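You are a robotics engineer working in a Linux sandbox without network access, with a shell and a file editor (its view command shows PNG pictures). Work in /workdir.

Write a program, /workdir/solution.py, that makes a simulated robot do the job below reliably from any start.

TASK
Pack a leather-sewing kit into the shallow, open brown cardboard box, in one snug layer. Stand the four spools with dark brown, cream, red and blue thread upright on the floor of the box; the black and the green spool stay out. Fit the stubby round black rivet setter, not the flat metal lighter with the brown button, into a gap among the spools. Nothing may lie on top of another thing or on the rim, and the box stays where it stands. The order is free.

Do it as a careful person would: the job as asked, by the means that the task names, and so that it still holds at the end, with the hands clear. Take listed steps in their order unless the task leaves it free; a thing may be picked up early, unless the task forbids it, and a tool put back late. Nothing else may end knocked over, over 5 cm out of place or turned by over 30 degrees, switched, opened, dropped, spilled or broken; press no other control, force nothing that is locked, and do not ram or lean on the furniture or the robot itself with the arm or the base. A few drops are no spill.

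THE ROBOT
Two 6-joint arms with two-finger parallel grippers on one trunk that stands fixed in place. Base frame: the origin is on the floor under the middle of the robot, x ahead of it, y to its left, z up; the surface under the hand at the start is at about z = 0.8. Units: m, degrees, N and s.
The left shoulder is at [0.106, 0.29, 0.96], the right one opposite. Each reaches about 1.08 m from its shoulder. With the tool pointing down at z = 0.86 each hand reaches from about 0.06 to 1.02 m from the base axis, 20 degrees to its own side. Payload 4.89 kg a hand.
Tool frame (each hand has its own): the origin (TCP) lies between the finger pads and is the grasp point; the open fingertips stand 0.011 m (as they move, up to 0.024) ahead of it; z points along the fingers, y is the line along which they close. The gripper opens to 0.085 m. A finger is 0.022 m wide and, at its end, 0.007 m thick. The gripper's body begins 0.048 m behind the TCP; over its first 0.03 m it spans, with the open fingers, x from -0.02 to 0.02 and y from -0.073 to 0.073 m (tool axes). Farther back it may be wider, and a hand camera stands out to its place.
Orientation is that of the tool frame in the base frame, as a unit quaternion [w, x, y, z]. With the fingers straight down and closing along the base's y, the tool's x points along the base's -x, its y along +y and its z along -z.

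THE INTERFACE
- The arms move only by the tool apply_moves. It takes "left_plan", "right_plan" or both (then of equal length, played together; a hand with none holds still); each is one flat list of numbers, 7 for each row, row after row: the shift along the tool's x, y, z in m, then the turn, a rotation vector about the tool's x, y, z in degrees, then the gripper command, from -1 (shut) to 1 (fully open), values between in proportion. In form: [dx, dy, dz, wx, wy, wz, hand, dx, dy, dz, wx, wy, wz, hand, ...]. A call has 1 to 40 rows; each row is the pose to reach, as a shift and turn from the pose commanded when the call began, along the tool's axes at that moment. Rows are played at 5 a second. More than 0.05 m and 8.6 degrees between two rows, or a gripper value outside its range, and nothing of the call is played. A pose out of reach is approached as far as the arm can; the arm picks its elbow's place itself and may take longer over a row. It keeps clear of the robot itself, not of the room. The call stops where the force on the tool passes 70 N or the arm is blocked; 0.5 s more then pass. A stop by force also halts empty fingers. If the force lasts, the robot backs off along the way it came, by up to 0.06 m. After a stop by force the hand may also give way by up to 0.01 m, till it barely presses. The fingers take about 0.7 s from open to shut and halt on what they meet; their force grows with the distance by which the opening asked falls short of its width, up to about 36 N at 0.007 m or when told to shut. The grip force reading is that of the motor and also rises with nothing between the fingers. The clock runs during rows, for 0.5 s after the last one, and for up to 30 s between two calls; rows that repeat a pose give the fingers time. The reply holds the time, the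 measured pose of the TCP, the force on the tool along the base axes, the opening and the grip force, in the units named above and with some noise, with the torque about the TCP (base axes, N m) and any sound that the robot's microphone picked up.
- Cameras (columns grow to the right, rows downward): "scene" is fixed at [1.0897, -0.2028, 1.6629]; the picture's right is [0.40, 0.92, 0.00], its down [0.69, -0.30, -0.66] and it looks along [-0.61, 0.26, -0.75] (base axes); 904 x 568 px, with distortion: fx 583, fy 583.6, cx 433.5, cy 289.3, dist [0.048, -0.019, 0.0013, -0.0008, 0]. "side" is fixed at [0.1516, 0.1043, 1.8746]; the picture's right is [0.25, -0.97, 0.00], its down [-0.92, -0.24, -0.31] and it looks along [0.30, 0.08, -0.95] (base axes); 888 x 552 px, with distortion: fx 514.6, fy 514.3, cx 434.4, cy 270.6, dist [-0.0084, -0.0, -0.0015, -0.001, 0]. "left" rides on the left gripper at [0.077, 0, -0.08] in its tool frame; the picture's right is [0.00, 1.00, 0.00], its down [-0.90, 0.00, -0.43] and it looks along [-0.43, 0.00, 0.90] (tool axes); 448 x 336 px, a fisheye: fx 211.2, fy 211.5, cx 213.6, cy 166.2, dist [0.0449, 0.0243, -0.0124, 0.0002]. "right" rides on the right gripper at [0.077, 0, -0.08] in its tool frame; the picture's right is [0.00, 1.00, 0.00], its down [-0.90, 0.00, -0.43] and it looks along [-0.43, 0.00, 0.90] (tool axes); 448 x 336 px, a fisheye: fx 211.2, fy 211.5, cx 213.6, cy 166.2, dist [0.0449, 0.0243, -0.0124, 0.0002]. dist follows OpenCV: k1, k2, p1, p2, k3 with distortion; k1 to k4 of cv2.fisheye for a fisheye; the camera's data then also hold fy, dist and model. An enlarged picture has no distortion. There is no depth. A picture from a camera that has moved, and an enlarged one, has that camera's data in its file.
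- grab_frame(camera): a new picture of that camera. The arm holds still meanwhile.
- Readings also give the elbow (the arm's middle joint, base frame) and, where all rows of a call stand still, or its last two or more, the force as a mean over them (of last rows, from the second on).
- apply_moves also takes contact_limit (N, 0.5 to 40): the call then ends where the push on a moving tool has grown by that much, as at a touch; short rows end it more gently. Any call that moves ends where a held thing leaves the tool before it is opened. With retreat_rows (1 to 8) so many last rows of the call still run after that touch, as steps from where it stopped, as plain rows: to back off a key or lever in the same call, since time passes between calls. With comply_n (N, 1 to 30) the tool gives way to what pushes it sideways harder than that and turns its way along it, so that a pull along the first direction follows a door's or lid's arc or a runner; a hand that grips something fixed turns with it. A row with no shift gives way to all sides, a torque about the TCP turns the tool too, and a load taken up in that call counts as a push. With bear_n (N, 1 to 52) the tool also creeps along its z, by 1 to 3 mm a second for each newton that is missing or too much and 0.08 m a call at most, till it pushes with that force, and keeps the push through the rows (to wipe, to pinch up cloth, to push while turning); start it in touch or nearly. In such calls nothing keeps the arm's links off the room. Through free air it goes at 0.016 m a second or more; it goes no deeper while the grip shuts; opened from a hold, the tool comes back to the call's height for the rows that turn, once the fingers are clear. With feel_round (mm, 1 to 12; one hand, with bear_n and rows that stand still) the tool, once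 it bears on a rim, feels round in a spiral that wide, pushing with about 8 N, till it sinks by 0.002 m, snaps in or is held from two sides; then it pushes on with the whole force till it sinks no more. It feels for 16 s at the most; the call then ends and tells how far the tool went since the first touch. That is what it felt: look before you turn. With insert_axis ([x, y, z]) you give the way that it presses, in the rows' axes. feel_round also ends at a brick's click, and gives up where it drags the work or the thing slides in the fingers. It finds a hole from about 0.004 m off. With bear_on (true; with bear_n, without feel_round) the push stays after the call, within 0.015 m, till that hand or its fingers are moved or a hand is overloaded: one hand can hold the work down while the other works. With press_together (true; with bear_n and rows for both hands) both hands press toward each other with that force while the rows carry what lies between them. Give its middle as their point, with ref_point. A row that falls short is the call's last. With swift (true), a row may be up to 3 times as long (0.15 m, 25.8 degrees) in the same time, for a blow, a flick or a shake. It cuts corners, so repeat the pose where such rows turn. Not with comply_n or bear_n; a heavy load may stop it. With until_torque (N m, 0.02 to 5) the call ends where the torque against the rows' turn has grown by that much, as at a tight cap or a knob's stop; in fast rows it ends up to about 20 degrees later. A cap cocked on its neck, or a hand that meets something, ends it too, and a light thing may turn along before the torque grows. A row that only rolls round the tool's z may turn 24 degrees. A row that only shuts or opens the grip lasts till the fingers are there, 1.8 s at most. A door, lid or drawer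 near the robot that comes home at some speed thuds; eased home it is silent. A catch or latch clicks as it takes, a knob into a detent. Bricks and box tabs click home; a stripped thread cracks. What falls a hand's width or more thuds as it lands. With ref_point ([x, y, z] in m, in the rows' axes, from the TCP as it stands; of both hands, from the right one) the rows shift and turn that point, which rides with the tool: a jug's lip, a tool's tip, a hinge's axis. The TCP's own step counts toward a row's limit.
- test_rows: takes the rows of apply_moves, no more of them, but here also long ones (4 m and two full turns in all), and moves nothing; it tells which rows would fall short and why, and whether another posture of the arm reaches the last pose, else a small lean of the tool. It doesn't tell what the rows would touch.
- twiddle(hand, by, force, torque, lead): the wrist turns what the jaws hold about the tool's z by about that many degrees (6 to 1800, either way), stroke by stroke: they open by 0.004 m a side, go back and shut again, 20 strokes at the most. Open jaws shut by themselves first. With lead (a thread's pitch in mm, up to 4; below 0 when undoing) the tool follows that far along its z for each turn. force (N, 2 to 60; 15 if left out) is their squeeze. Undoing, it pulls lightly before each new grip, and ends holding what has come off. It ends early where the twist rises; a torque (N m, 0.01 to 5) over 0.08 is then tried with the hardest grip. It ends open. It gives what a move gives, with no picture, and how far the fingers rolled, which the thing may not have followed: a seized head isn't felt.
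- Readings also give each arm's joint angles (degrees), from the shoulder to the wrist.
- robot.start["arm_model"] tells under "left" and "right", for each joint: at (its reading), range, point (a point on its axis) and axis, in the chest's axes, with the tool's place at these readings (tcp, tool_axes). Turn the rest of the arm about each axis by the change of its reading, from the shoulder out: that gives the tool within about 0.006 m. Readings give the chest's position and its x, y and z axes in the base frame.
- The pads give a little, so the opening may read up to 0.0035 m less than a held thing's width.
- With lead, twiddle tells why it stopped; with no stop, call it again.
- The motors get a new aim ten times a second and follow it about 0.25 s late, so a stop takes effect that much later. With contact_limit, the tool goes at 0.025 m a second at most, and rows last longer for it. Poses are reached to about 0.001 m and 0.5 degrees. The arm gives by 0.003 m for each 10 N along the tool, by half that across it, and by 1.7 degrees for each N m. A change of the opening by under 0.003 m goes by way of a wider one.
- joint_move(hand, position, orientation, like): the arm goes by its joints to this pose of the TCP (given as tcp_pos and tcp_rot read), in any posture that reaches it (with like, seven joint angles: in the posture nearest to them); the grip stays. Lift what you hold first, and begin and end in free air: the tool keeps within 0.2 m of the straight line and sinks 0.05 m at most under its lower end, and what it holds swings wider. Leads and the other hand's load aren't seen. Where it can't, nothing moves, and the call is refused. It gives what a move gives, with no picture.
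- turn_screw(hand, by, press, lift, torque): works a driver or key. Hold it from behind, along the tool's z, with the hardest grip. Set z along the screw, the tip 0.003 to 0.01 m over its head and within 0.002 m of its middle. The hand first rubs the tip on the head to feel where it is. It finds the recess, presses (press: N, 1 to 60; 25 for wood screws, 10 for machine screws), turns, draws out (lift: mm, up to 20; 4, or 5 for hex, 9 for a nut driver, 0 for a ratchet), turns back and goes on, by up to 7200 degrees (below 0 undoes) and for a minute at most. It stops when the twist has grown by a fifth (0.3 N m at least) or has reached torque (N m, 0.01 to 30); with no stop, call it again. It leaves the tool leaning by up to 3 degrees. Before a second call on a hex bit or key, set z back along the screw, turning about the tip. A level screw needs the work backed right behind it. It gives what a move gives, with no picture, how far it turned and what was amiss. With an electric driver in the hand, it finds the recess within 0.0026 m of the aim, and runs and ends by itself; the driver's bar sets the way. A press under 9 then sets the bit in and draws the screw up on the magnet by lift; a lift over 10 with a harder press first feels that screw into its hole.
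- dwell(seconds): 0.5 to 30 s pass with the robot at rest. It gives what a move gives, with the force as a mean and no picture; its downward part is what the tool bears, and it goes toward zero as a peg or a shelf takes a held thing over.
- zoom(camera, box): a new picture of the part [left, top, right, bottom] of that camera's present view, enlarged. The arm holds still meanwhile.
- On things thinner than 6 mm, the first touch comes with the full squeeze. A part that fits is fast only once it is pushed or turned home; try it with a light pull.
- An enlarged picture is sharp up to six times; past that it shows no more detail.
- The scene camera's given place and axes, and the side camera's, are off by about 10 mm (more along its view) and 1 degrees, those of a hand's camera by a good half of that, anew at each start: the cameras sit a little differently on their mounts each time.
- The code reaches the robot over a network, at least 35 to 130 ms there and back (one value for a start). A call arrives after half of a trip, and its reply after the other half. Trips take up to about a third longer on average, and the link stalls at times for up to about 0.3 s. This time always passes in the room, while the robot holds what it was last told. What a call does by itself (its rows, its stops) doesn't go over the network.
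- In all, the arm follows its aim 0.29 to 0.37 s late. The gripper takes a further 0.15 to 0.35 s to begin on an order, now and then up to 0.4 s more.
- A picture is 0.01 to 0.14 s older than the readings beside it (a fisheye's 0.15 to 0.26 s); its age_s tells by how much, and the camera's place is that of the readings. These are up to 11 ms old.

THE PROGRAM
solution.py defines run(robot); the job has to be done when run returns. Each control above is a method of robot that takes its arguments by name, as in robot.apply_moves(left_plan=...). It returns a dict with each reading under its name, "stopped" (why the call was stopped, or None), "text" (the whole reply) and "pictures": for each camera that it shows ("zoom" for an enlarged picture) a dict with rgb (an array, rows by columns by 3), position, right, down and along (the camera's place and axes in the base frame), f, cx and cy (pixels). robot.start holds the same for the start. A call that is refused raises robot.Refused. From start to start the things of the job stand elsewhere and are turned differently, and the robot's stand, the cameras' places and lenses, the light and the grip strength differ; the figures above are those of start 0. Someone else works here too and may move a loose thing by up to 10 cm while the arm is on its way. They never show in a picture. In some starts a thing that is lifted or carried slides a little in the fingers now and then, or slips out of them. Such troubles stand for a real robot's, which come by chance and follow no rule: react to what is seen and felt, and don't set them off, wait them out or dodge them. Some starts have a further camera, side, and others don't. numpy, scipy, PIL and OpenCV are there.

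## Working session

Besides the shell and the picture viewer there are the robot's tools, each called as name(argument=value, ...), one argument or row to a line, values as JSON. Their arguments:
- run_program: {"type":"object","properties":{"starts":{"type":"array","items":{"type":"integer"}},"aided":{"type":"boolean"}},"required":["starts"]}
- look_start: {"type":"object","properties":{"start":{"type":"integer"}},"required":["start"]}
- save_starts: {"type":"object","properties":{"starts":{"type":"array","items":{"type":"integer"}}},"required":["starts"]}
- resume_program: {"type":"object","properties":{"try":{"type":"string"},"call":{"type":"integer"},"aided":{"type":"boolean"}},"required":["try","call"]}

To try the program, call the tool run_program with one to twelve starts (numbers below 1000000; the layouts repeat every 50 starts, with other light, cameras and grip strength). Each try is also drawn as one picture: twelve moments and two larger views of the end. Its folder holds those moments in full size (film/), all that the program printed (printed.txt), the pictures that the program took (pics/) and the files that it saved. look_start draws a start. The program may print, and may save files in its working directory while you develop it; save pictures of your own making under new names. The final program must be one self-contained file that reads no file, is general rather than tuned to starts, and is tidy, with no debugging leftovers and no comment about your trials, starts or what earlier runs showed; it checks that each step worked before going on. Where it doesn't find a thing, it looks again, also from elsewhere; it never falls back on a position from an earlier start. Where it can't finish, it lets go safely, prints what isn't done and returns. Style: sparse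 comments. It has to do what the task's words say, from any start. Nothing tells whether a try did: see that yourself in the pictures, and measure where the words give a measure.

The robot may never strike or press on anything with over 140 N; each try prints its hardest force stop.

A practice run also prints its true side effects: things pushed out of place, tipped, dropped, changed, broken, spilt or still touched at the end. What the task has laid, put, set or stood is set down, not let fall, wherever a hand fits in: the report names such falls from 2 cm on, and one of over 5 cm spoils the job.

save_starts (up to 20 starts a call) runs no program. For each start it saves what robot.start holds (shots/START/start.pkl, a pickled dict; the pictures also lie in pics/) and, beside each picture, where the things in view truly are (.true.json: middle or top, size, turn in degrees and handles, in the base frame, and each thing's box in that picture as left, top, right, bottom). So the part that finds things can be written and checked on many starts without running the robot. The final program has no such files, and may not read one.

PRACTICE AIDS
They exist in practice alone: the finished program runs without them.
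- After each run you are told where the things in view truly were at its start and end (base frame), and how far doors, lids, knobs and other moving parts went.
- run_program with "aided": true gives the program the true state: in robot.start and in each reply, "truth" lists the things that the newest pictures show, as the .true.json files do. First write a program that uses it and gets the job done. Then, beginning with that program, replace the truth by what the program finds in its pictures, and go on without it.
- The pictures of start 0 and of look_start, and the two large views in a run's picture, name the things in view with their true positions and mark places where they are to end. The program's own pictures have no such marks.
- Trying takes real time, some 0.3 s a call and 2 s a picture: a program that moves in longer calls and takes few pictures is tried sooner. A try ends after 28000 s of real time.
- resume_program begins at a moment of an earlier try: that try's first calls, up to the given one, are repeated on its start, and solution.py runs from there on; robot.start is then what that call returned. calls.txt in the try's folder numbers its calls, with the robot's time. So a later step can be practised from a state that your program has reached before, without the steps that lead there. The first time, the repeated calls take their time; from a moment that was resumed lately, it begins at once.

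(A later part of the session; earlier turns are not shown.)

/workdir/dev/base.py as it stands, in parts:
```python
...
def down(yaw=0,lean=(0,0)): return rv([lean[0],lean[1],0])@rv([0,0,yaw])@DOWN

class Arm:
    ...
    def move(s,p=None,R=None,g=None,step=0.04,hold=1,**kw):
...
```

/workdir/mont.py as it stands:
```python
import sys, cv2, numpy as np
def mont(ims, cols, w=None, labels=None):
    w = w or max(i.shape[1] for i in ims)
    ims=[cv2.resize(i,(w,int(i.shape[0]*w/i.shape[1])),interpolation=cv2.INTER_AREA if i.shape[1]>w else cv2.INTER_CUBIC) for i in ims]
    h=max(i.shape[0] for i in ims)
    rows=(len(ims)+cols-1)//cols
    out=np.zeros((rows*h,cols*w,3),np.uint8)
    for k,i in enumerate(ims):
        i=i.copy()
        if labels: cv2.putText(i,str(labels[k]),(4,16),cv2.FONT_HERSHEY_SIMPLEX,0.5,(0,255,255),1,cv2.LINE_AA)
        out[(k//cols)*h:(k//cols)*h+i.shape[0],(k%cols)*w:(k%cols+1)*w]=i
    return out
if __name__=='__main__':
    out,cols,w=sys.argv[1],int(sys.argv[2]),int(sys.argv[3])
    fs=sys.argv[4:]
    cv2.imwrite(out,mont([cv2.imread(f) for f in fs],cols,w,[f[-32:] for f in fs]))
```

View /workdir/v/a.png

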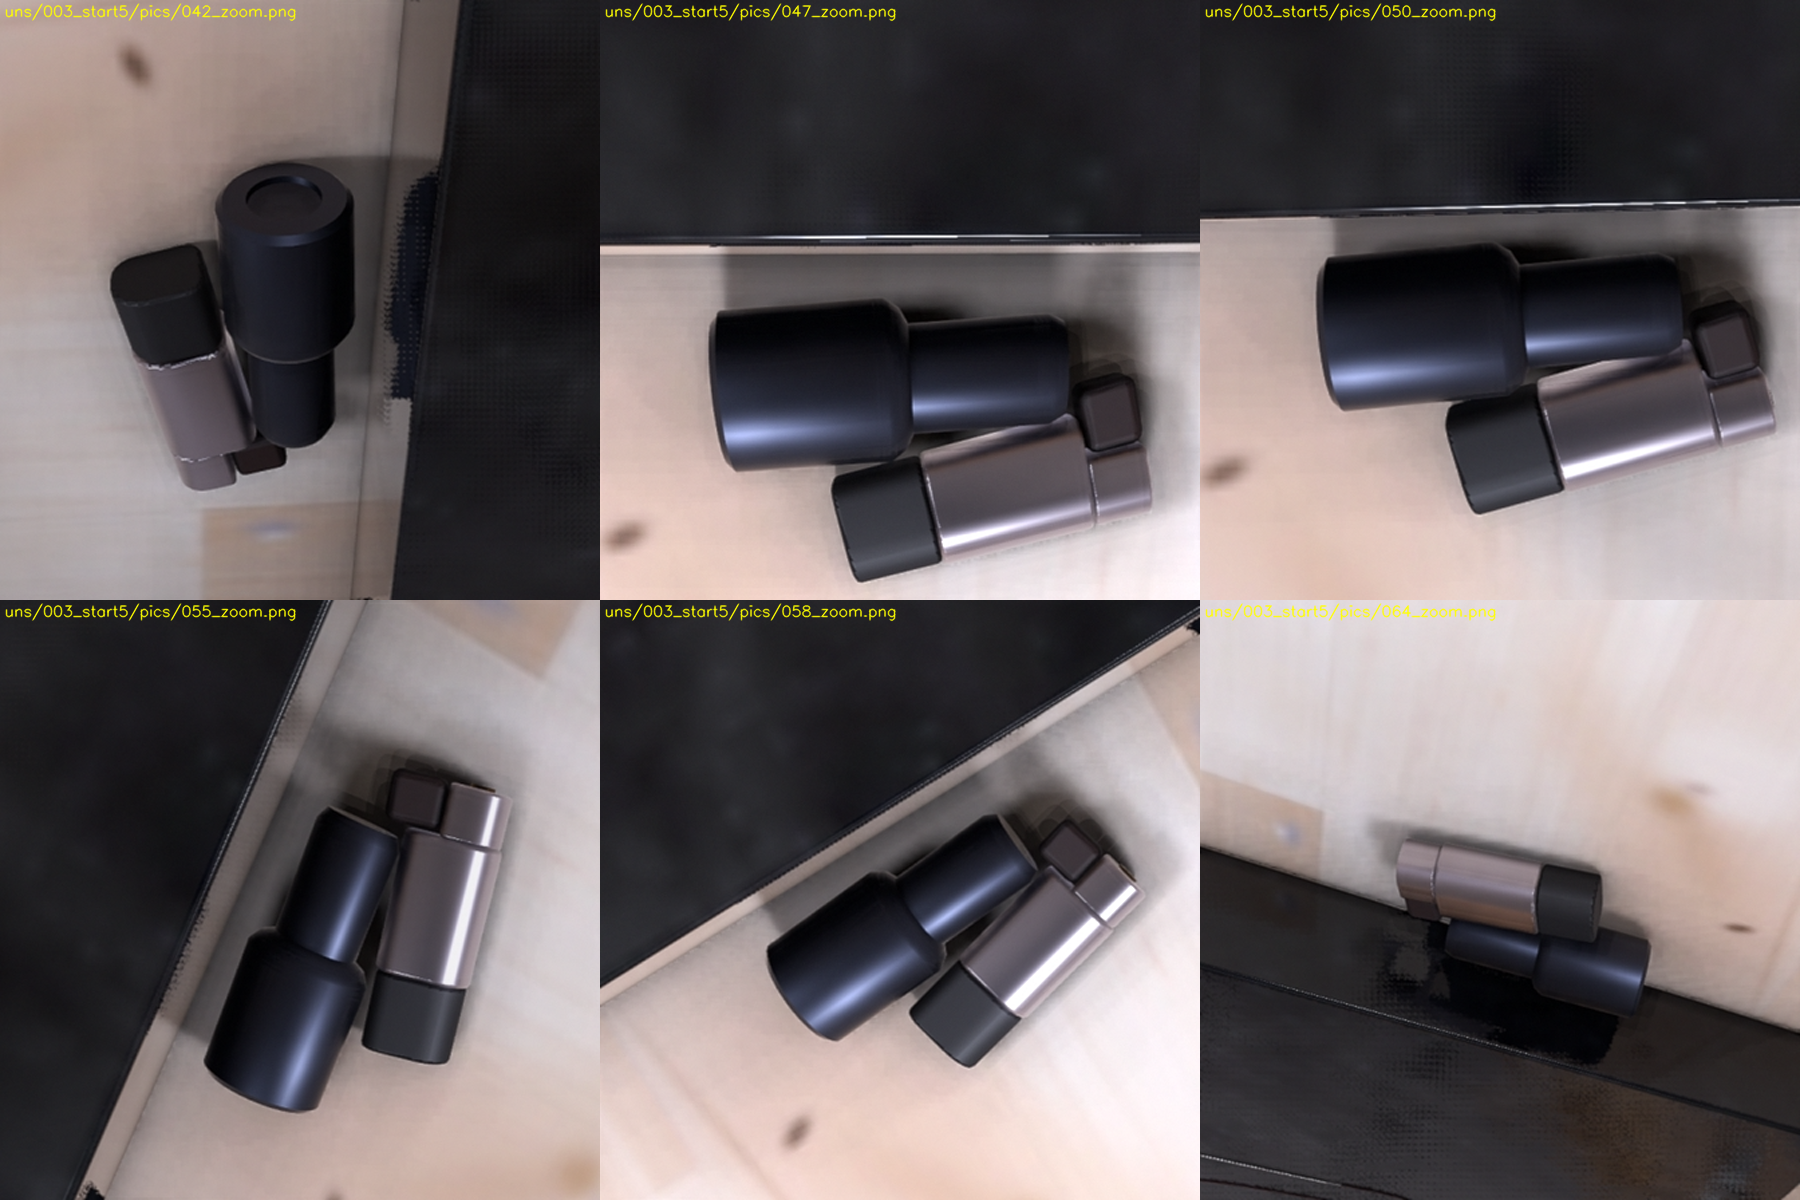

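```bash
cd /workdir; cat > dev/cam.py <<'E'
import numpy as np, cv2
from scipy.spatial.transform import Rotation as Rot
from scipy.optimize import least_squares

class View:
    def __init__(s,pic,fix=np.zeros(6)):
        s.pic=pic; s.rgb=np.asarray(pic['rgb'])
        s.A0=Rot.from_matrix(np.c_[pic['right'],pic['down'],pic['along']]).as_matrix(); s.p0=np.array(pic['position'],float)
        s.f=np.array([pic['f'],pic.get('fy',pic['f'])]); s.c=np.array([pic['cx'],pic['cy']])
        s.model=pic.get('model'); s.k=np.array(pic.get('dist',[0]*5),float)
        s.correct(fix)
    def correct(s,fix):
        s.p=s.p0+s.A0@fix[:3]; s.A=s.A0@Rot.from_rotvec(fix[3:6]).as_matrix()
    def project(s,P):
        d=(np.asarray(P,float)-s.p)@s.A
        x,y,z=d[...,0],d[...,1],d[...,2]
        k=s.k
        if s.model=='fisheye':
            r=np.hypot(x,y)+1e-12; t=np.minimum(np.arctan2(r,z),1.4); q=t*t
            m=t*(1+q*(k[0]+q*(k[1]+q*(k[2]+q*k[3]))))/r
            u,v=x*m,y*m
        else:
            z=np.maximum(z,1e-3); x,y=np.clip(x/z,-3,3),np.clip(y/z,-3,3); q=np.minimum(x*x+y*y,1.5)
            m=1+q*(k[0]+q*(k[1]+q*k[4]))
            u=x*m+2*k[2]*x*y+k[3]*(q+2*x*x); v=y*m+k[2]*(q+2*y*y)+2*k[3]*x*y
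        return np.stack([u,v],-1)*s.f+s.c
    def ortho(s,lo,hi,z,res):
        X,Y=np.meshgrid(np.arange(lo[0],hi[0],res),np.arange(lo[1],hi[1],res),indexing='ij')
        uv=s.project(np.stack([X,Y,np.full_like(X,z)],-1)).astype(np.float32)
        im=cv2.remap(s.rgb.astype(np.float32),uv[...,0],uv[...,1],cv2.INTER_CUBIC)
        h,w=s.rgb.shape[:2]
        ok=(uv[...,0]>2)&(uv[...,0]<w-3)&(uv[...,1]>2)&(uv[...,1]<h-3)
        if s.model=='fisheye':
            n=(uv-s.c)/s.f
            ok&=(np.hypot(n[...,0],n[...,1])<1.05)&(n[...,1]<0.17)
        return im,ok

def calibrate(pics,z=0.8,free_z=False,verbose=False):
    views=[View(p) for p in pics]
    mid=np.mean([v.p[:2] for v in views],0); lo,hi,res=mid-0.3,mid+0.3,0.001
    fix=np.zeros(7)
    for it in range(3):
        maps=[]
        for v in views:
            v.correct(fix)
            im,ok=v.ortho(lo,hi,z+fix[6],res)
            g=np.log(np.maximum(im.mean(2),0)+20)
            band=cv2.GaussianBlur(g,(0,0),1.5)-cv2.GaussianBlur(g,(0,0),7)
            maps.append((np.tanh(band/0.05).astype(np.float32),cv2.erode(ok.astype(np.uint8),np.ones((41,41),np.uint8),borderValue=0)))
        rows=[]
        h,r=16,(18 if it==0 else 4)
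        for i in range(len(views)):
            for j in range(i):
                (a,ma),(b,mb)=maps[i],maps[j]
                m=ma&mb; m[:h+r+1]=m[-h-r-1:]=0; m[:,:h+r+1]=m[:,-h-r-1:]=0
                pts=cv2.goodFeaturesToTrack(a,80,0.01,14,mask=m,blockSize=21)
                for c,w in ([] if pts is None else pts[:,0].astype(int)):
                    s=cv2.matchTemplate(b[w-h-r:w+h+r+1,c-h-r:c+h+r+1],a[w-h:w+h+1,c-h:c+h+1],cv2.TM_CCOEFF_NORMED)
                    y,x=np.unravel_index(s.argmax(),s.shape)
                    if s[y,x]<0.8 or min(x,y)==0 or max(x,y)==2*r: continue
                    n=s[y-1:y+2,x-1:x+2].astype(float)
                    g=np.array([n[2,1]-n[0,1],n[1,2]-n[1,0]])/2
                    cr=(n[2,2]+n[0,0]-n[0,2]-n[2,0])/4
                    H=-np.array([[n[2,1]+n[0,1]-2*n[1,1],cr],[cr,n[1,2]+n[1,0]-2*n[1,1]]])
                    if np.linalg.eigvalsh(H)[0]<0.01: continue
                    d=np.linalg.solve(H,g)+[y-r,x-r]
                    P=np.r_[lo+res*np.array([w,c]),z+fix[6]]; Q=P+np.r_[d*res,0]
                    rows.append((i,j,*((P-views[i].p)@views[i].A),*((Q-views[j].p)@views[j].A)))
        rows=np.array(rows); I,J=rows[:,0].astype(int),rows[:,1].astype(int)
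        A0=np.array([v.A0 for v in views]); p0=np.array([v.p0 for v in views])
        def hit(x,K,d):
            p=p0[K]+A0[K]@x[:3]; d=np.einsum('nij,nj->ni',A0[K],Rot.from_rotvec(x[3:6]).apply(d))
            return p[:,:2]+d[:,:2]*((z+x[6]-p[:,2])/d[:,2])[:,None]
        def resid(x):
            return np.r_[(hit(x,I,rows[:,2:5])-hit(x,J,rows[:,5:8])).ravel()*1000,x[:3]*20,x[3:6]*10,x[6]*(20 if free_z else 1e5)]
        for sc in ((3,1,0.4) if it==0 else (0.3,)):
            fix=least_squares(resid,fix,loss='cauchy',f_scale=sc,x_scale=0.003).x
        e=np.hypot(*resid(fix)[:-7].reshape(-1,2).T)
        if verbose: print(it,len(e),(e<0.7).sum(),np.round(np.median(e),2),np.round(fix[:3]*1000,2),np.round(np.degrees(fix[3:6]),3),np.round(fix[6]*1000,2))
    return fix
E
cat > dev/t1.py <<'E'
import pickle,sys,time
sys.path.insert(0,'dev')
from cam import *
o=pickle.load(open('runs/003_start5/ex.pkl','rb'))
for tag,n in(('calL','left'),('calR','right')):
    pics=[r['pictures'][n] for t,r in o if t==tag]
    t=time.time()
    calibrate(pics,verbose=True); print(time.time()-t)
    calibrate(pics,free_z=True,verbose=True)
    calibrate(pics[:4],free_z=True,verbose=True)
    calibrate(pics[3:],free_z=True,verbose=True)
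for t in o[-2][1]['truth']: 
    if 'lighter' in t['name']: print(t)
E
python3 dev/t1.py
```

```text
0 687 223 1.17 [ 4.54 -1.28 14.13] [-0.259  0.182  0.033] 0.0
1 591 230 0.93 [ 4.57 -1.11 14.18] [-0.237  0.192 -0.003] 0.0
2 590 221 0.95 [ 4.52 -1.07 14.22] [-0.228  0.2   -0.004] 0.0
7.235742092132568
0 687 217 1.13 [ 4.35 -1.12 13.84] [-0.261  0.226 -0.006] 1.02
1 598 234 0.95 [ 4.52 -1.03 14.06] [-0.24   0.208 -0.035] 0.48
2 604 228 0.96 [ 4.41 -1.01 14.01] [-0.237  0.226 -0.022] 0.55
0 191 73 1.05 [ 3.6  -1.28 12.18] [-0.401  0.395 -0.248] 3.63
1 166 76 0.83 [ 3.66 -0.95 12.79] [-0.299  0.369 -0.141] 2.36
2 166 75 0.85 [ 3.7  -0.92 12.9 ] [-0.292  0.368 -0.119] 2.07
0 189 72 1.02 [ 4.35 -1.29 14.27] [-0.261  0.204 -0.011] -0.7
1 173 70 0.84 [ 4.33 -1.22 14.25] [-0.256  0.225 -0.049] -0.51
2 171 69 0.9 [ 4.36 -1.17 14.33] [-0.235  0.219 -0.045] -0.66
0 517 146 1.21 [  4.37  -2.98 -11.34] [ 0.035 -0.586 -0.617] 0.0
1 376 138 0.91 [  4.37  -2.9  -11.31] [ 0.038 -0.586 -0.623] 0.0
2 368 132 0.92 [  4.4   -2.94 -11.36] [ 0.029 -0.589 -0.63 ] 0.0
5.979238271713257
0 517 158 1.12 [  4.22  -2.69 -11.8 ] [ 0.008 -0.568 -0.64 ] 1.51
1 365 142 0.88 [  4.43  -2.74 -11.75] [-0.008 -0.594 -0.659] 1.51
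2 364 138 0.88 [  4.48  -2.85 -11.74] [-0.021 -0.598 -0.668] 1.43
0 138 53 0.99 [  4.34  -2.69 -10.14] [ 0.151 -0.526 -0.744] -0.31
1 100 55 0.64 [  4.54  -2.56 -10.07] [ 0.154 -0.565 -0.721] -0.39
2 97 56 0.63 [  4.49  -2.37 -10.01] [ 0.197 -0.551 -0.74 ] -0.49
0 199 53 1.21 [  2.86  -3.12 -12.1 ] [-0.008 -0.408 -0.628] -0.23
1 146 52 0.95 [  3.54  -3.31 -12.22] [-0.123 -0.479 -0.709] 0.87
2 133 50 0.86 [  3.63  -3.28 -12.3 ] [-0.126 -0.489 -0.72 ] 0.94
{'name': 'mini lighter', 'centre': [0.819, 0.073, 0.806], 'size': [0.015, 0.041, 0.013], 'yaw': -75.0, 'tilt': 0, 'foot_top_z': [0.8, 0.813]}
{'name': 'lighter button', 'centre': [0.834, 0.083, 0.806], 'handles': [[0.838, 0.084, 0.806]], 'moves': 'slides', 'axis': [-0.97, -0.25, 0.0], 'now': -0.0, 'shut_open': [0.0, 0.003]}
```

```bash
cd /workdir; cat > dev/t2.py <<'E'
import pickle,sys,time
sys.path.insert(0,'dev'); sys.path.insert(0,'.')
from cam import *
from mont import mont
o=pickle.load(open('runs/003_start5/ex.pkl','rb'))
pics=[r['pictures']['left'] for t,r in o if t=='calL']
fix=np.r_[np.array([4.5,-1.07,14.2])/1000,np.radians([-0.228,0.2,0])]
ims=[]
for p in pics[:6]:
    v=View(p,fix)
    im,ok=v.ortho([0.2,-0.25],[0.8,0.35],0.8,0.001)
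    g=np.log(np.maximum(im.mean(2),0)+20)
    band=cv2.GaussianBlur(g,(0,0),1.5)-cv2.GaussianBlur(g,(0,0),7)
    b=(127+127*np.tanh(band/0.05)*ok).astype(np.uint8)
    ims.append(cv2.merge([b,b,b]))
cv2.imwrite('v/a.png',mont(ims,3))
E
python3 dev/t2.py
cat > dev/ex3.py <<'E'
def run(robot):
    L=Arm(robot,'left'); R=Arm(robot,'right')
    R.move([0.45,-0.5,1.1],down(0))
    for p,yaw,lean in [([0.5,0.1,1.05],0,(0,0)),([0.45,0.15,0.95],60,(0,0)),([0.45,0.15,0.93],60,(0,0)),([0.452,0.15,0.93],60,(0,0)),([0.451,0.15,0.929],60,(0,0)),([0.45,0.15,0.93],60,(0,0))]:
        L.move(p,down(yaw,lean),hold=0)
        for k in range(4):
            r=robot.dwell(seconds=0.5); print('   ',r['t'],np.round((np.array(r['left_tcp_pos'])-p)*1000,1),r['left_tcp_rot'],r['left_ft_force'])
    for g in (0.5,0,0.2,0.1,0.15,-0.5,-0.8,-1,0,1):
        L.move(g=g,hold=0); print(g,L.r['t'],L.r['left_finger_gap'],L.r['left_grasp_force'])
        r=robot.dwell(seconds=1); print('    ',r['left_finger_gap'],r['left_grasp_force'])
    for g in (1,0.5,0.2,0,-0.5,-1):
        L.move([0.6,0.0,0.85],down(0),g=g,hold=4)
        r=L.move([0.6,0.0,0.80],step=0.002,contact_limit=3); print(g,r['left_tcp_pos'],r['left_finger_gap'],r['text'][:200] if g==1 else '')
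        r=robot.dwell(seconds=0.5); print('   ',r['left_tcp_pos'],r['left_ft_force'])
E
cat dev/base.py dev/ex3.py > solution.py
```

```text
(no output)
```

View /workdir/v/a.png

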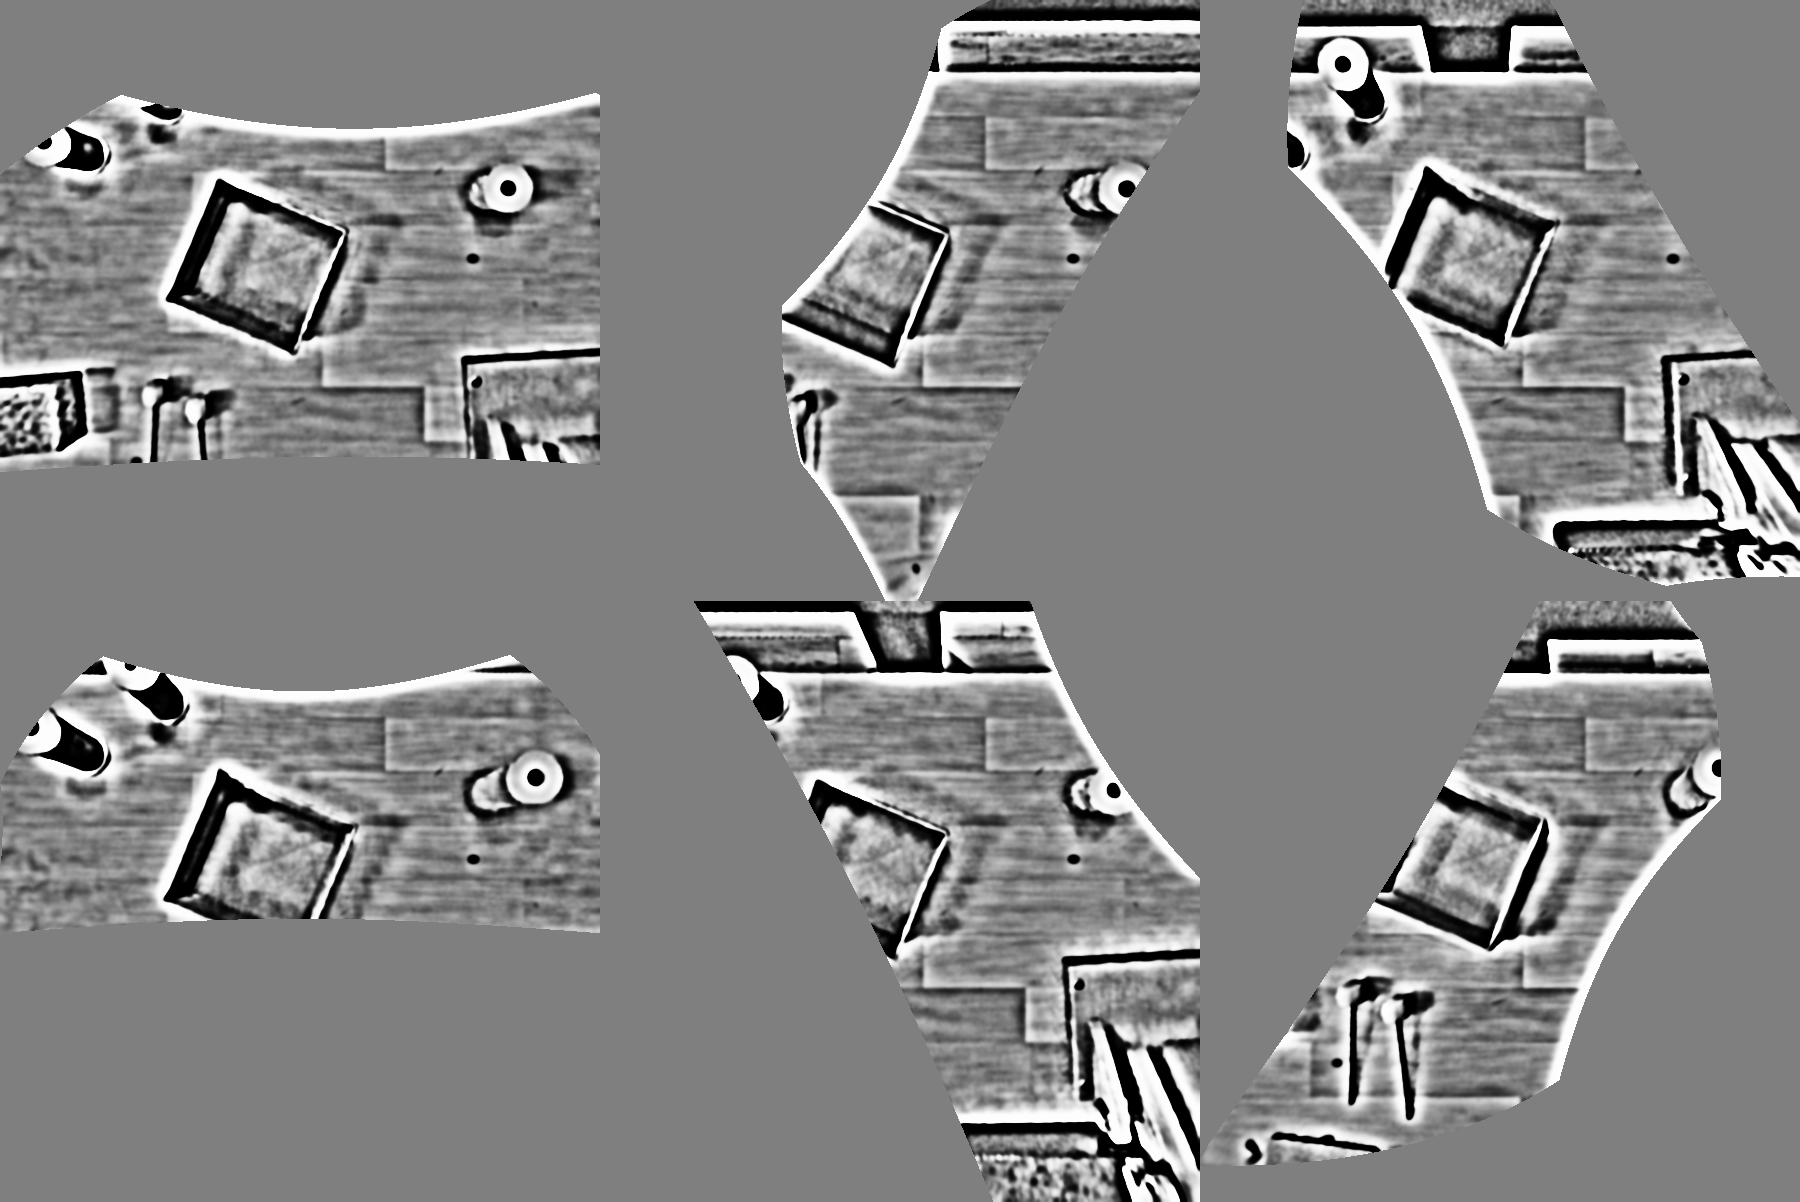

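run_program(
  starts=[8],
)

```text
start 8: the program ran to its end; ended at 106 s after 69 calls; force stops 0; side effects: none; picture: runs/004_start8/film.png
truly, at the start (base frame, m): thread spool middle [0.479, 0.162, 0.823], turned -174.0 degrees; gift box top [0.38, -0.149, 0.804], turned -180.0 degrees; thread spool middle [0.541, 0.053, 0.823], turned -78.0 degrees; thread spool middle [0.441, -0.33, 0.823], turned 130.0 degrees; thread spool middle [0.527, -0.28, 0.823], turned -163.0 degrees; rivet setter middle [0.855, 0.037, 0.81], turned -85.0 degrees; clamp knob middle [0.76, 0.203, 0.88], turned to 0.0 degrees (shut -660.0, open 1800.0); sanding block middle [0.655, -0.27, 0.815], turned -85.0 degrees; edge slicker middle [0.688, -0.42, 0.812], turned -8.0 degrees; moving jaw middle [0.809, 0.223, 0.935], slid to 0.0 (shut -0.006, open 0.015); wool dauber middle [0.702, -0.094, 0.807], turned 120.0 degrees; wool dauber middle [0.687, -0.143, 0.807], turned 112.0 degrees; gift box middle [0.38, -0.149, 0.82], turned -180.0 degrees; leather coaster middle [0.775, -0.35, 0.802], turned -30.0 degrees; unstitched key pouch middle [0.905, 0.247, 1.06], turned -87.0 degrees; hard felt block middle [0.68, -0.59, 0.809], turned -70.0 degrees
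truly, at the end (base frame, m): thread spool middle [0.479, 0.162, 0.823], turned -174.0 degrees; gift box top [0.38, -0.149, 0.804], turned -180.0 degrees; thread spool middle [0.541, 0.053, 0.823], turned -78.0 degrees; thread spool middle [0.441, -0.33, 0.823], turned 130.0 degrees; thread spool middle [0.527, -0.28, 0.823], turned -163.0 degrees; rivet setter middle [0.855, 0.037, 0.81], turned -85.0 degrees; wool dauber middle [0.702, -0.094, 0.807], turned 120.0 degrees; wool dauber middle [0.687, -0.143, 0.807], turned 112.0 degrees; clamp knob middle [0.76, 0.203, 0.88], turned to 0.0 degrees (shut -660.0, open 1800.0); gift box middle [0.38, -0.149, 0.82], turned -180.0 degrees; mini lighter middle [0.869, 0.023, 0.806], turned -75.0 degrees; sanding block middle [0.655, -0.27, 0.815], turned -85.0 degrees; leather panel middle [0.825, -0.18, 0.801], turned -98.0 degrees; moving jaw middle [0.809, 0.223, 0.935], slid to 0.0 (shut -0.006, open 0.015); hard felt block middle [0.68, -0.59, 0.809], turned -70.0 degrees; edge slicker middle [0.688, -0.42, 0.812], turned -8.0 degrees
truly, parts that move: clamp knob turns from -660 (shut) to 1800 (open) degrees: 0 at the start, 0 to 0 on the way, 0 at the end; moving jaw slides from -6 (shut) to 15 (open) mm: 0 at the start, 0 to 0 on the way, 0 at the end

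1 [0.5998, 0.0001, 0.8109] 0.085 t: 72.3
left_tcp_pos: [0.5998, 0.0001, 0.8109]
left_tcp_rot: [0.0, 0.001, 1.0, 0.002]
left_ft_force: [0.2, -0.5, 0.4]
left_moment: [-0.05, 0.02, 0.04]
left_finger_gap: 0.085
left_grasp_force: 0.1
left
    [0.5998, -0.0, 0.8109] [-0.6, -0.3, 0.8]
move left [0.6  0.   0.85] err [ 0.0002  0.     -0.0004] stop None gap 0.0642 F [-0.4, -0.1, -0.2] [] 0.8
move left [0.6 0.  0.8] err [-0.0001  0.0001  0.0181] stop stopped in row 18 (left hand): the force on the tool changed by as much as was asked; the commanded pose now lies on the row's line, as far along as the tool got gap 0.0642 F [-0.1, 0.3, 1.1] [] 2.0
0.5 [0.5999, 0.0001, 0.8181] 0.0642 
    [0.5999, 0.0001, 0.8182] [0.7, -0.3, 0.4]
move left [0.6  0.   0.85] err [ 0.0003 -0.0002 -0.0004] stop None gap 0.0512 F [0.2, 0.7, 0.2] [] 0.9
move left [0.6 0.  0.8] err [ 0.0003 -0.0002  0.0206] stop stopped in row 17 (left hand): the force on the tool changed by as much as was asked; the commanded pose now lies on the row's line, as far along as the tool got gap 0.0512 F [-0.6, 0.5, 0.7] [] 1.9
0.2 [0.6003, -0.0002, 0.8206] 0.0512 
    [0.6003, -0.0002, 0.8206] [-0.2, 0.0, 0.8]
move left [0.6  0.   0.85] err [-0.0003  0.0004  0.0004] stop None gap 0.0423 F [-0.3, 0.7, -0.1] [] 0.8
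move left [0.6 0.  0.8] err [0.0001 0.0003 0.0221] stop stopped in row 17 (left hand): the force on the tool changed by as much as was asked; the commanded pose now lies on the row's line, as far along as the tool got gap 0.0423 F [-0.6, 0.1, 0.2] [] 1.9
0 [0.6001, 0.0003, 0.8221] 0.0423 
    [0.6001, 0.0003, 0.8221] [-0.4, -0.3, 0.3]
move left [0.6  0.   0.85] err [-0.0001  0.0002  0.    ] stop None gap 0.0213 F [-0.3, -0.9, 0.5] [] 0.8
move left [0.6 0.  0.8] err [-0.0006 -0.0001  0.024 ] stop stopped in row 15 (left hand): the force on the tool changed by as much as was asked; the commanded pose now lies on the row's line, as far along as the tool got gap 0.0213 F [1.2, -0.1, 0.8] [] 1.7
-0.5 [0.5994, -0.0001, 0.824] 0.0213 
    [0.5994, -0.0001, 0.8241] [0.4, 0.3, 0.1]
move left [0.6  0.   0.85] err [-0.0001 -0.0002 -0.0004] stop None gap 0.0 F [-0.6, -0.5, -0.2] [] 1.0
move left [0.6 0.  0.8] err [ 0.0004 -0.0003  0.0239] stop stopped in row 16 (left hand): the force on the tool changed by as much as was asked; the commanded pose now lies on the row's line, as far along as the tool got gap 0.0 F [-0.8, 0.7, 0.4] [] 2.2
-1 [0.6004, -0.0003, 0.8239] 0.0 
    [0.6003, -0.0003, 0.8239] [0.5, 0.1, 1.0]
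```

```bash
cd /workdir; head -66 runs/004_start8/printed.txt | cut -c1-150
```

```text
move right [ 0.45 -0.5   1.1 ] err [-0.0003  0.      0.0005] stop None gap 0.0853 F [0.7, 0.0, -1.0] [] 1.0
move left [0.5  0.1  1.05] err [ 0.     -0.0002  0.0006] stop None gap 0.0853 F [-0.2, 0.3, -0.5] [] 0.6
    3.9 [ 0.1 -0.1  0.7] [0.0, 0.0, 1.0, 0.0] [0.1, 0.2, 0.1]
    5.0 [ 0.1 -0.1  0.7] [0.0, 0.0, 1.0, 0.0] [0.6, 0.0, -0.4]
    6.0 [ 0.1 -0.1  0.7] [0.0, 0.0, 1.0, 0.0] [0.2, -0.4, -0.6]
    7.1 [ 0.1 -0.1  0.7] [0.0, 0.0, 1.0, 0.0] [-0.4, -0.7, -0.3]
move left [0.45 0.15 0.95] err [0.0003 0.0004 0.0008] stop None gap 0.0853 F [-0.1, 0.4, -1.0] [] 1.2
    10.5 [0.2 0.3 0.8] [-0.001, -0.499, 0.866, 0.001] [-0.7, -0.5, 0.4]
    11.5 [0.2 0.3 0.8] [-0.001, -0.499, 0.866, 0.001] [0.1, -0.3, -0.2]
    12.6 [0.2 0.3 0.8] [-0.001, -0.499, 0.866, 0.001] [-0.5, -0.1, 0.7]
    13.7 [0.2 0.3 0.8] [-0.001, -0.499, 0.866, 0.001] [-0.6, 0.1, -1.1]
move left [0.45 0.15 0.93] err [0.0006 0.0002 0.0008] stop None gap 0.0853 F [-0.2, -0.6, -0.8] [] 0.6
    15.6 [0.6 0.2 0.9] [-0.001, -0.499, 0.866, 0.001] [-0.1, 0.0, -0.2]
    16.7 [0.6 0.2 0.9] [-0.001, -0.499, 0.866, 0.001] [-0.3, 0.3, 0.2]
    17.7 [0.6 0.2 0.9] [-0.001, -0.499, 0.866, 0.001] [0.3, -0.9, 0.6]
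    18.8 [0.5 0.2 0.9] [-0.001, -0.499, 0.866, 0.001] [0.2, 1.1, -0.2]
move left [0.452 0.15  0.93 ] err [0.0004 0.0002 0.0009] stop None gap 0.0853 F [-0.5, -0.6, 1.0] [] 0.6
    20.7 [0.1 0.1 1. ] [-0.001, -0.499, 0.866, 0.001] [0.3, 0.5, 0.1]
    21.8 [0.1 0.1 1. ] [-0.001, -0.499, 0.866, 0.001] [0.0, 0.2, 0.3]
    22.9 [0.1 0.1 1. ] [-0.001, -0.499, 0.866, 0.001] [0.5, 0.2, 0.3]
    23.9 [0.1 0.1 1. ] [-0.001, -0.499, 0.866, 0.001] [0.6, -0.1, 0.1]
move left [0.451 0.15  0.929] err [0.0003 0.0005 0.0011] stop None gap 0.0853 F [0.1, 0.3, -0.3] [] 0.5
    25.9 [0.2 0.5 1.1] [-0.001, -0.499, 0.866, 0.001] [0.2, 0.2, 0.5]
    26.9 [0.2 0.5 1.1] [-0.001, -0.499, 0.866, 0.001] [0.3, -0.2, 0.5]
    28.0 [0.2 0.5 1.1] [-0.001, -0.499, 0.866, 0.001] [0.1, 0.4, 0.3]
    29.0 [0.2 0.5 1.1] [-0.001, -0.499, 0.866, 0.001] [-0.4, -0.2, 0.3]
move left [0.45 0.15 0.93] err [-0.0001 -0.0001  0.0002] stop None gap 0.0853 F [0.0, -0.3, 0.1] [] 0.5
    31.0 [-0.1  0.   0.2] [-0.001, -0.499, 0.866, 0.001] [-0.4, 0.4, -0.4]
    32.0 [-0.1  0.   0.2] [-0.001, -0.499, 0.866, 0.001] [0.3, -0.1, -0.4]
    33.1 [-0.1  0.   0.2] [-0.001, -0.499, 0.866, 0.001] [-0.5, -0.2, -0.5]
    34.2 [-0.1  0.   0.2] [-0.001, -0.499, 0.866, 0.001] [-0.1, 0.2, 0.6]
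move left [0.45 0.15 0.93] err [-0.0001  0.      0.0002] stop None gap 0.0644 F [-0.3, 0.4, 0.1] [] 0.6
0.5 35.5 0.0644 0.1
     0.0644 0.1
move left [0.45 0.15 0.93] err [-0.0001  0.      0.0002] stop None gap 0.0423 F [0.9, 0.3, -0.7] [] 0.6
0 38.3 0.0423 0.0
     0.0423 0.0
move left [0.45 0.15 0.93] err [-0.0001  0.      0.0002] stop None gap 0.0513 F [-0.1, 0.0, 0.3] [] 0.6
0.2 41.2 0.0513 0.1
     0.0513 0.0
move left [0.45 0.15 0.93] err [-0.0001  0.      0.0002] stop None gap 0.0472 F [0.2, 0.4, -0.1] [] 1.0
0.1 44.6 0.0472 0.0
     0.0472 0.1
move left [0.45 0.15 0.93] err [-0.0001  0.      0.0002] stop None gap 0.0493 F [0.6, 0.4, 0.0] [] 0.8
0.15 47.8 0.0493 0.0
     0.0493 0.0
move left [0.45 0.15 0.93] err [-0.0001  0.      0.0002] stop None gap 0.0212 F [-0.2, -0.2, 0.8] [] 0.7
-0.5 50.8 0.0212 0.1
     0.0212 0.1
move left [0.45 0.15 0.93] err [-0.0001  0.      0.0002] stop None gap 0.009 F [0.3, -0.6, -0.3] [] 0.6
-0.8 53.7 0.009 0.1
     0.009 0.1
move left [0.45 0.15 0.93] err [-0.0001  0.      0.0002] stop None gap 0.0 F [0.3, 0.3, 0.6] [] 0.7
-1 56.5 0.0 29.6
     0.0 30.4
move left [0.45 0.15 0.93] err [-0.0001  0.      0.0002] stop None gap 0.0422 F [0.7, -1.1, 0.3] [] 0.8
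0 59.6 0.0422 0.0
     0.0422 0.1
move left [0.45 0.15 0.93] err [-0.0001  0.      0.0002] stop None gap 0.085 F [0.9, 0.5, -0.2] [] 0.7
1 62.6 0.085 0.1
     0.085 0.1
move left [0.6  0.   0.85] err [-0.0003 -0.0012  0.0016] stop None gap 0.085 F [0.0, 0.8, 0.1] [] 1.5
move left [0.6 0.  0.8] err [-0.0002  0.0001  0.0109] stop stopped in row 22 (left hand): the force on the tool changed by as much as was asked; the c
1 [0.5998, 0.0001, 0.8109] 0.085 t: 72.3
left_tcp_pos: [0.5998, 0.0001, 0.8109]
left_tcp_rot: [0.0, 0.001, 1.0, 0.002]
```

```bash
cd /workdir; python3 - <<'E'
s=open('dev/cam.py').read()
a=s.index('def calibrate')
s=s[:a]+'''
def calibrate(pics,z=0.8,free_z=False,verbose=False,ret=False):
    views=[View(p) for p in pics]
    mid=np.mean([v.p[:2] for v in views],0); lo,hi,res=mid-0.3,mid+0.3,0.001
    fix=np.zeros(7)
    h=16
    for it in range(3):
        maps=[]
        r=16 if it==0 else 3
        for v in views:
            v.correct(fix)
            im,ok=v.ortho(lo,hi,z+fix[6],res)
            g=np.log(np.maximum(im.mean(2),0)+20)
            band=cv2.GaussianBlur(g,(0,0),1.2)-cv2.GaussianBlur(g,(0,0),6)
            plain=ok&(cv2.GaussianBlur(g,(0,0),4)>np.median(g[ok])-0.3)
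            plain&=cv2.GaussianBlur(np.abs(band),(0,0),4)<0.07
            maps.append((band.astype(np.float32),cv2.erode(plain.astype(np.uint8),np.ones((2*h+9,2*h+9),np.uint8),borderValue=0)))
        rows=[]
        for i in range(len(views)):
            for j in range(i):
                (a,ma),(b,mb)=maps[i],maps[j]
                m=ma&mb; m[:h+r+1]=m[-h-r-1:]=0; m[:,:h+r+1]=m[:,-h-r-1:]=0
                pts=cv2.goodFeaturesToTrack(a,100,0.001,12,mask=m,blockSize=21)
                for c,w in ([] if pts is None else pts[:,0].astype(int)):
                    s=cv2.matchTemplate(b[w-h-r:w+h+r+1,c-h-r:c+h+r+1],a[w-h:w+h+1,c-h:c+h+1],cv2.TM_CCOEFF_NORMED)
                    y,x=np.unravel_index(s.argmax(),s.shape)
                    if s[y,x]<0.7 or min(x,y)==0 or max(x,y)==2*r: continue
                    n=s[y-1:y+2,x-1:x+2].astype(float)
                    g=np.array([n[2,1]-n[0,1],n[1,2]-n[1,0]])/2
                    cr=(n[2,2]+n[0,0]-n[0,2]-n[2,0])/4
                    H=-np.array([[n[2,1]+n[0,1]-2*n[1,1],cr],[cr,n[1,2]+n[1,0]-2*n[1,1]]])
                    lam,V=np.linalg.eigh(H)
                    if lam[0]<0.003: continue
                    d=np.linalg.solve(H,g)+[y-r,x-r]
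                    W=(V*np.sqrt(np.minimum(lam/(1.02-s[y,x]),1))).T
                    P=np.r_[lo+res*np.array([w,c]),z+fix[6]]; Q=P+np.r_[d*res,0]
                    rows.append((i,j,*((P-views[i].p)@views[i].A),*((Q-views[j].p)@views[j].A),*W.ravel()))
        rows=np.array(rows); I,J=rows[:,0].astype(int),rows[:,1].astype(int); W=rows[:,8:].reshape(-1,2,2)
        A0=np.array([v.A0 for v in views]); p0=np.array([v.p0 for v in views])
        def hit(x,K,d):
            p=p0[K]+A0[K]@x[:3]; d=np.einsum('nij,nj->ni',A0[K],Rot.from_rotvec(x[3:6]).apply(d))
            return p[:,:2]+d[:,:2]*((z+x[6]-p[:,2])/d[:,2])[:,None]
        def resid(x):
            return np.r_[np.einsum('nij,nj->ni',W,hit(x,I,rows[:,2:5])-hit(x,J,rows[:,5:8])).ravel()*1000,x[:3]*20,x[3:6]*10,x[6]*(20 if free_z else 1e5)]
        for sc in ((3,1,0.4) if it==0 else (0.3,)):
            fix=least_squares(resid,fix,loss='cauchy',f_scale=sc,x_scale=0.003).x
        e=np.hypot(*resid(fix)[:-7].reshape(-1,2).T)
        if verbose and it in (0,2): print(it,len(e),(e<0.7).sum(),np.round(np.median(e),2),np.round(fix[:3]*1000,2),np.round(np.degrees(fix[3:6]),3),np.round(fix[6]*1000,2))
    if ret: return fix,rows,hit(fix,I,rows[:,2:5])-hit(fix,J,rows[:,5:8])
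    return fix
'''
open('dev/cam.py','w').write(s)
E
cat >> dev/t1.py <<'E'
fix,rows,e=calibrate(pics,ret=True)
for i in range(7):
    for j in range(i):
        m=(rows[:,0]==i)&(rows[:,1]==j)
        if m.sum()>5: print(i,j,m.sum(),np.round(np.median(e[m],0)*1000,2),np.round(np.median(abs(e[m]-np.median(e[m],0)),0)*1000,2))
E
python3 dev/t1.py
```

```text
0 1397 1285 0.29 [ 4.47 -0.8  14.11] [-0.2    0.23  -0.008] 0.0
2 1286 1233 0.28 [ 4.47 -0.79 14.13] [-0.198  0.235 -0.016] 0.0
9.100536346435547
0 1397 1286 0.29 [ 4.47 -0.79 14.1 ] [-0.199  0.232 -0.012] 0.05
2 1284 1229 0.28 [ 4.46 -0.76 14.11] [-0.196  0.238 -0.023] 0.11
0 451 426 0.25 [ 3.75 -0.64 13.83] [-0.185  0.347  0.035] 0.51
2 398 396 0.22 [ 3.78 -0.71 13.8 ] [-0.198  0.344  0.039] 0.48
0 358 341 0.23 [ 4.47 -1.33 14.01] [-0.305  0.207  0.018] -0.72
2 293 286 0.23 [ 4.38 -1.2  14.09] [-0.298  0.247 -0.01 ] -0.31
0 1173 1070 0.31 [  3.63  -2.75 -11.75] [ 0.01  -0.44  -0.679] 0.0
2 1307 1234 0.3 [  3.64  -2.8  -11.8 ] [-0.005 -0.444 -0.678] 0.0
6.944907188415527
0 1173 1067 0.31 [  3.58  -2.71 -11.84] [ 0.004 -0.432 -0.677] 0.26
2 1313 1243 0.3 [  3.6   -2.76 -11.89] [-0.011 -0.437 -0.676] 0.25
0 490 478 0.25 [  4.04  -2.52 -10.44] [ 0.119 -0.517 -0.66 ] -0.3
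2 505 501 0.25 [  4.2   -2.54 -10.62] [ 0.103 -0.55  -0.633] -0.14
0 238 219 0.28 [  3.84  -3.3  -12.2 ] [-0.174 -0.476 -0.798] 0.74
2 288 272 0.27 [  3.82  -3.17 -12.15] [-0.137 -0.471 -0.772] 0.44
{'name': 'mini lighter', 'centre': [0.819, 0.073, 0.806], 'size': [0.015, 0.041, 0.013], 'yaw': -75.0, 'tilt': 0, 'foot_top_z': [0.8, 0.813]}
{'name': 'lighter button', 'centre': [0.834, 0.083, 0.806], 'handles': [[0.838, 0.084, 0.806]], 'moves': 'slides', 'axis': [-0.97, -0.25, 0.0], 'now': -0.0, 'shut_open': [0.0, 0.003]}
1 0 91 [ 0.04 -0.27] [0.12 0.46]
2 0 91 [-0.04  0.13] [0.17 0.43]
2 1 82 [-0.01  0.28] [0.13 0.36]
3 0 93 [ 0.04 -0.18] [0.15 0.59]
3 1 69 [ 0.11 -0.12] [0.17 0.45]
3 2 91 [ 0.18 -0.3 ] [0.17 0.44]
4 0 81 [-0.22 -0.47] [0.17 0.44]
4 1 15 [ 0.01 -0.41] [0.14 0.51]
4 2 56 [-0.26 -0.15] [0.17 0.41]
4 3 50 [ 0.15 -0.37] [0.13 0.4 ]
5 0 59 [ 0.28 -0.99] [0.1  0.51]
5 1 15 [-0.02 -0.5 ] [0.1  0.42]
5 2 30 [ 0.21 -0.62] [0.13 0.49]
5 3 54 [ 0.56 -0.58] [0.16 0.33]
5 4 42 [ 0.24 -0.12] [0.08 0.31]
6 0 82 [ 0.05 -0.6 ] [0.16 0.39]
6 1 59 [-0.01 -0.43] [0.19 0.54]
6 2 94 [-0.01 -0.7 ] [0.1  0.44]
6 3 52 [ 0.01 -0.21] [0.05 0.28]
6 4 70 [ 0.22 -0.22] [0.09 0.41]
6 5 31 [-0.26  0.1 ] [0.13 0.68]
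```

```bash
cd /workdir; cat > dev/t3.py <<'E'
import pickle,sys,time
sys.path.insert(0,'dev'); sys.path.insert(0,'.')
from cam import *
from mont import mont
o=pickle.load(open('runs/003_start5/ex.pkl','rb'))
fix=np.r_[np.array([3.64,-2.8,-11.8])/1000,np.radians([-0.005,-0.444,-0.678])]
Z=[r['pictures']['zoom'] for t,r in o if t=='setz']; F=[r['pictures']['right'] for t,r in o if t=='set']
ims=[]
lo=np.array([0.77,0.05]); hi=np.array([0.85,0.12]); res=0.000125
for z,f in zip(Z,F):
    v=View(z,fix); w=View(f,fix)
    a,_=v.ortho(lo,hi,0.81,res); b,_=w.ortho(lo,hi,0.81,res)
    ga=cv2.GaussianBlur(a.mean(2),(0,0),5); gb=cv2.GaussianBlur(b.mean(2),(0,0),2)
    s=cv2.matchTemplate(gb[60:-60,60:-60],ga[80:-80,80:-80],cv2.TM_CCOEFF_NORMED); y,x=np.unravel_index(s.argmax(),s.shape)
    P=np.array([0.81,0.085,0.81])
    print(np.round(v.p,3),z['f'],(y-20)*res*1000,(x-20)*res*1000,'px',np.round(w.project(P+[(y-20)*res,(x-20)*res,0])-w.project(P),2))
    a=(255*(np.clip(a,0,255)/255)**0.7).astype(np.uint8)[...,::-1].copy()
    for k in range(0,640,80): a[k,:]=(0,255,0); a[:,min(k,559)]=(0,255,0)
    ims.append(a)
cv2.imwrite('v/a.png',mont(ims,3))
E
python3 dev/t3.py
```

```text
[0.674 0.064 0.964] 1008.9 -0.875 -0.625 px [-0.6  -0.65]
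[0.805 0.099 0.971] 869.6 -0.25 0.375 px [-0.32 -0.5 ]
[0.809 0.116 0.98 ] 1010.2 -0.25 0.5 px [-0.31 -0.6 ]
[0.84  0.074 1.009] 931.9 0.25 0.75 px [-0.58 -0.61]
[0.849 0.086 1.027] 1002.3 -0.125 0.875 px [-0.53 -0.66]
[ 0.825 -0.168  0.962] 883.6 0.5 0.75 px [-0.46  0.16]
```

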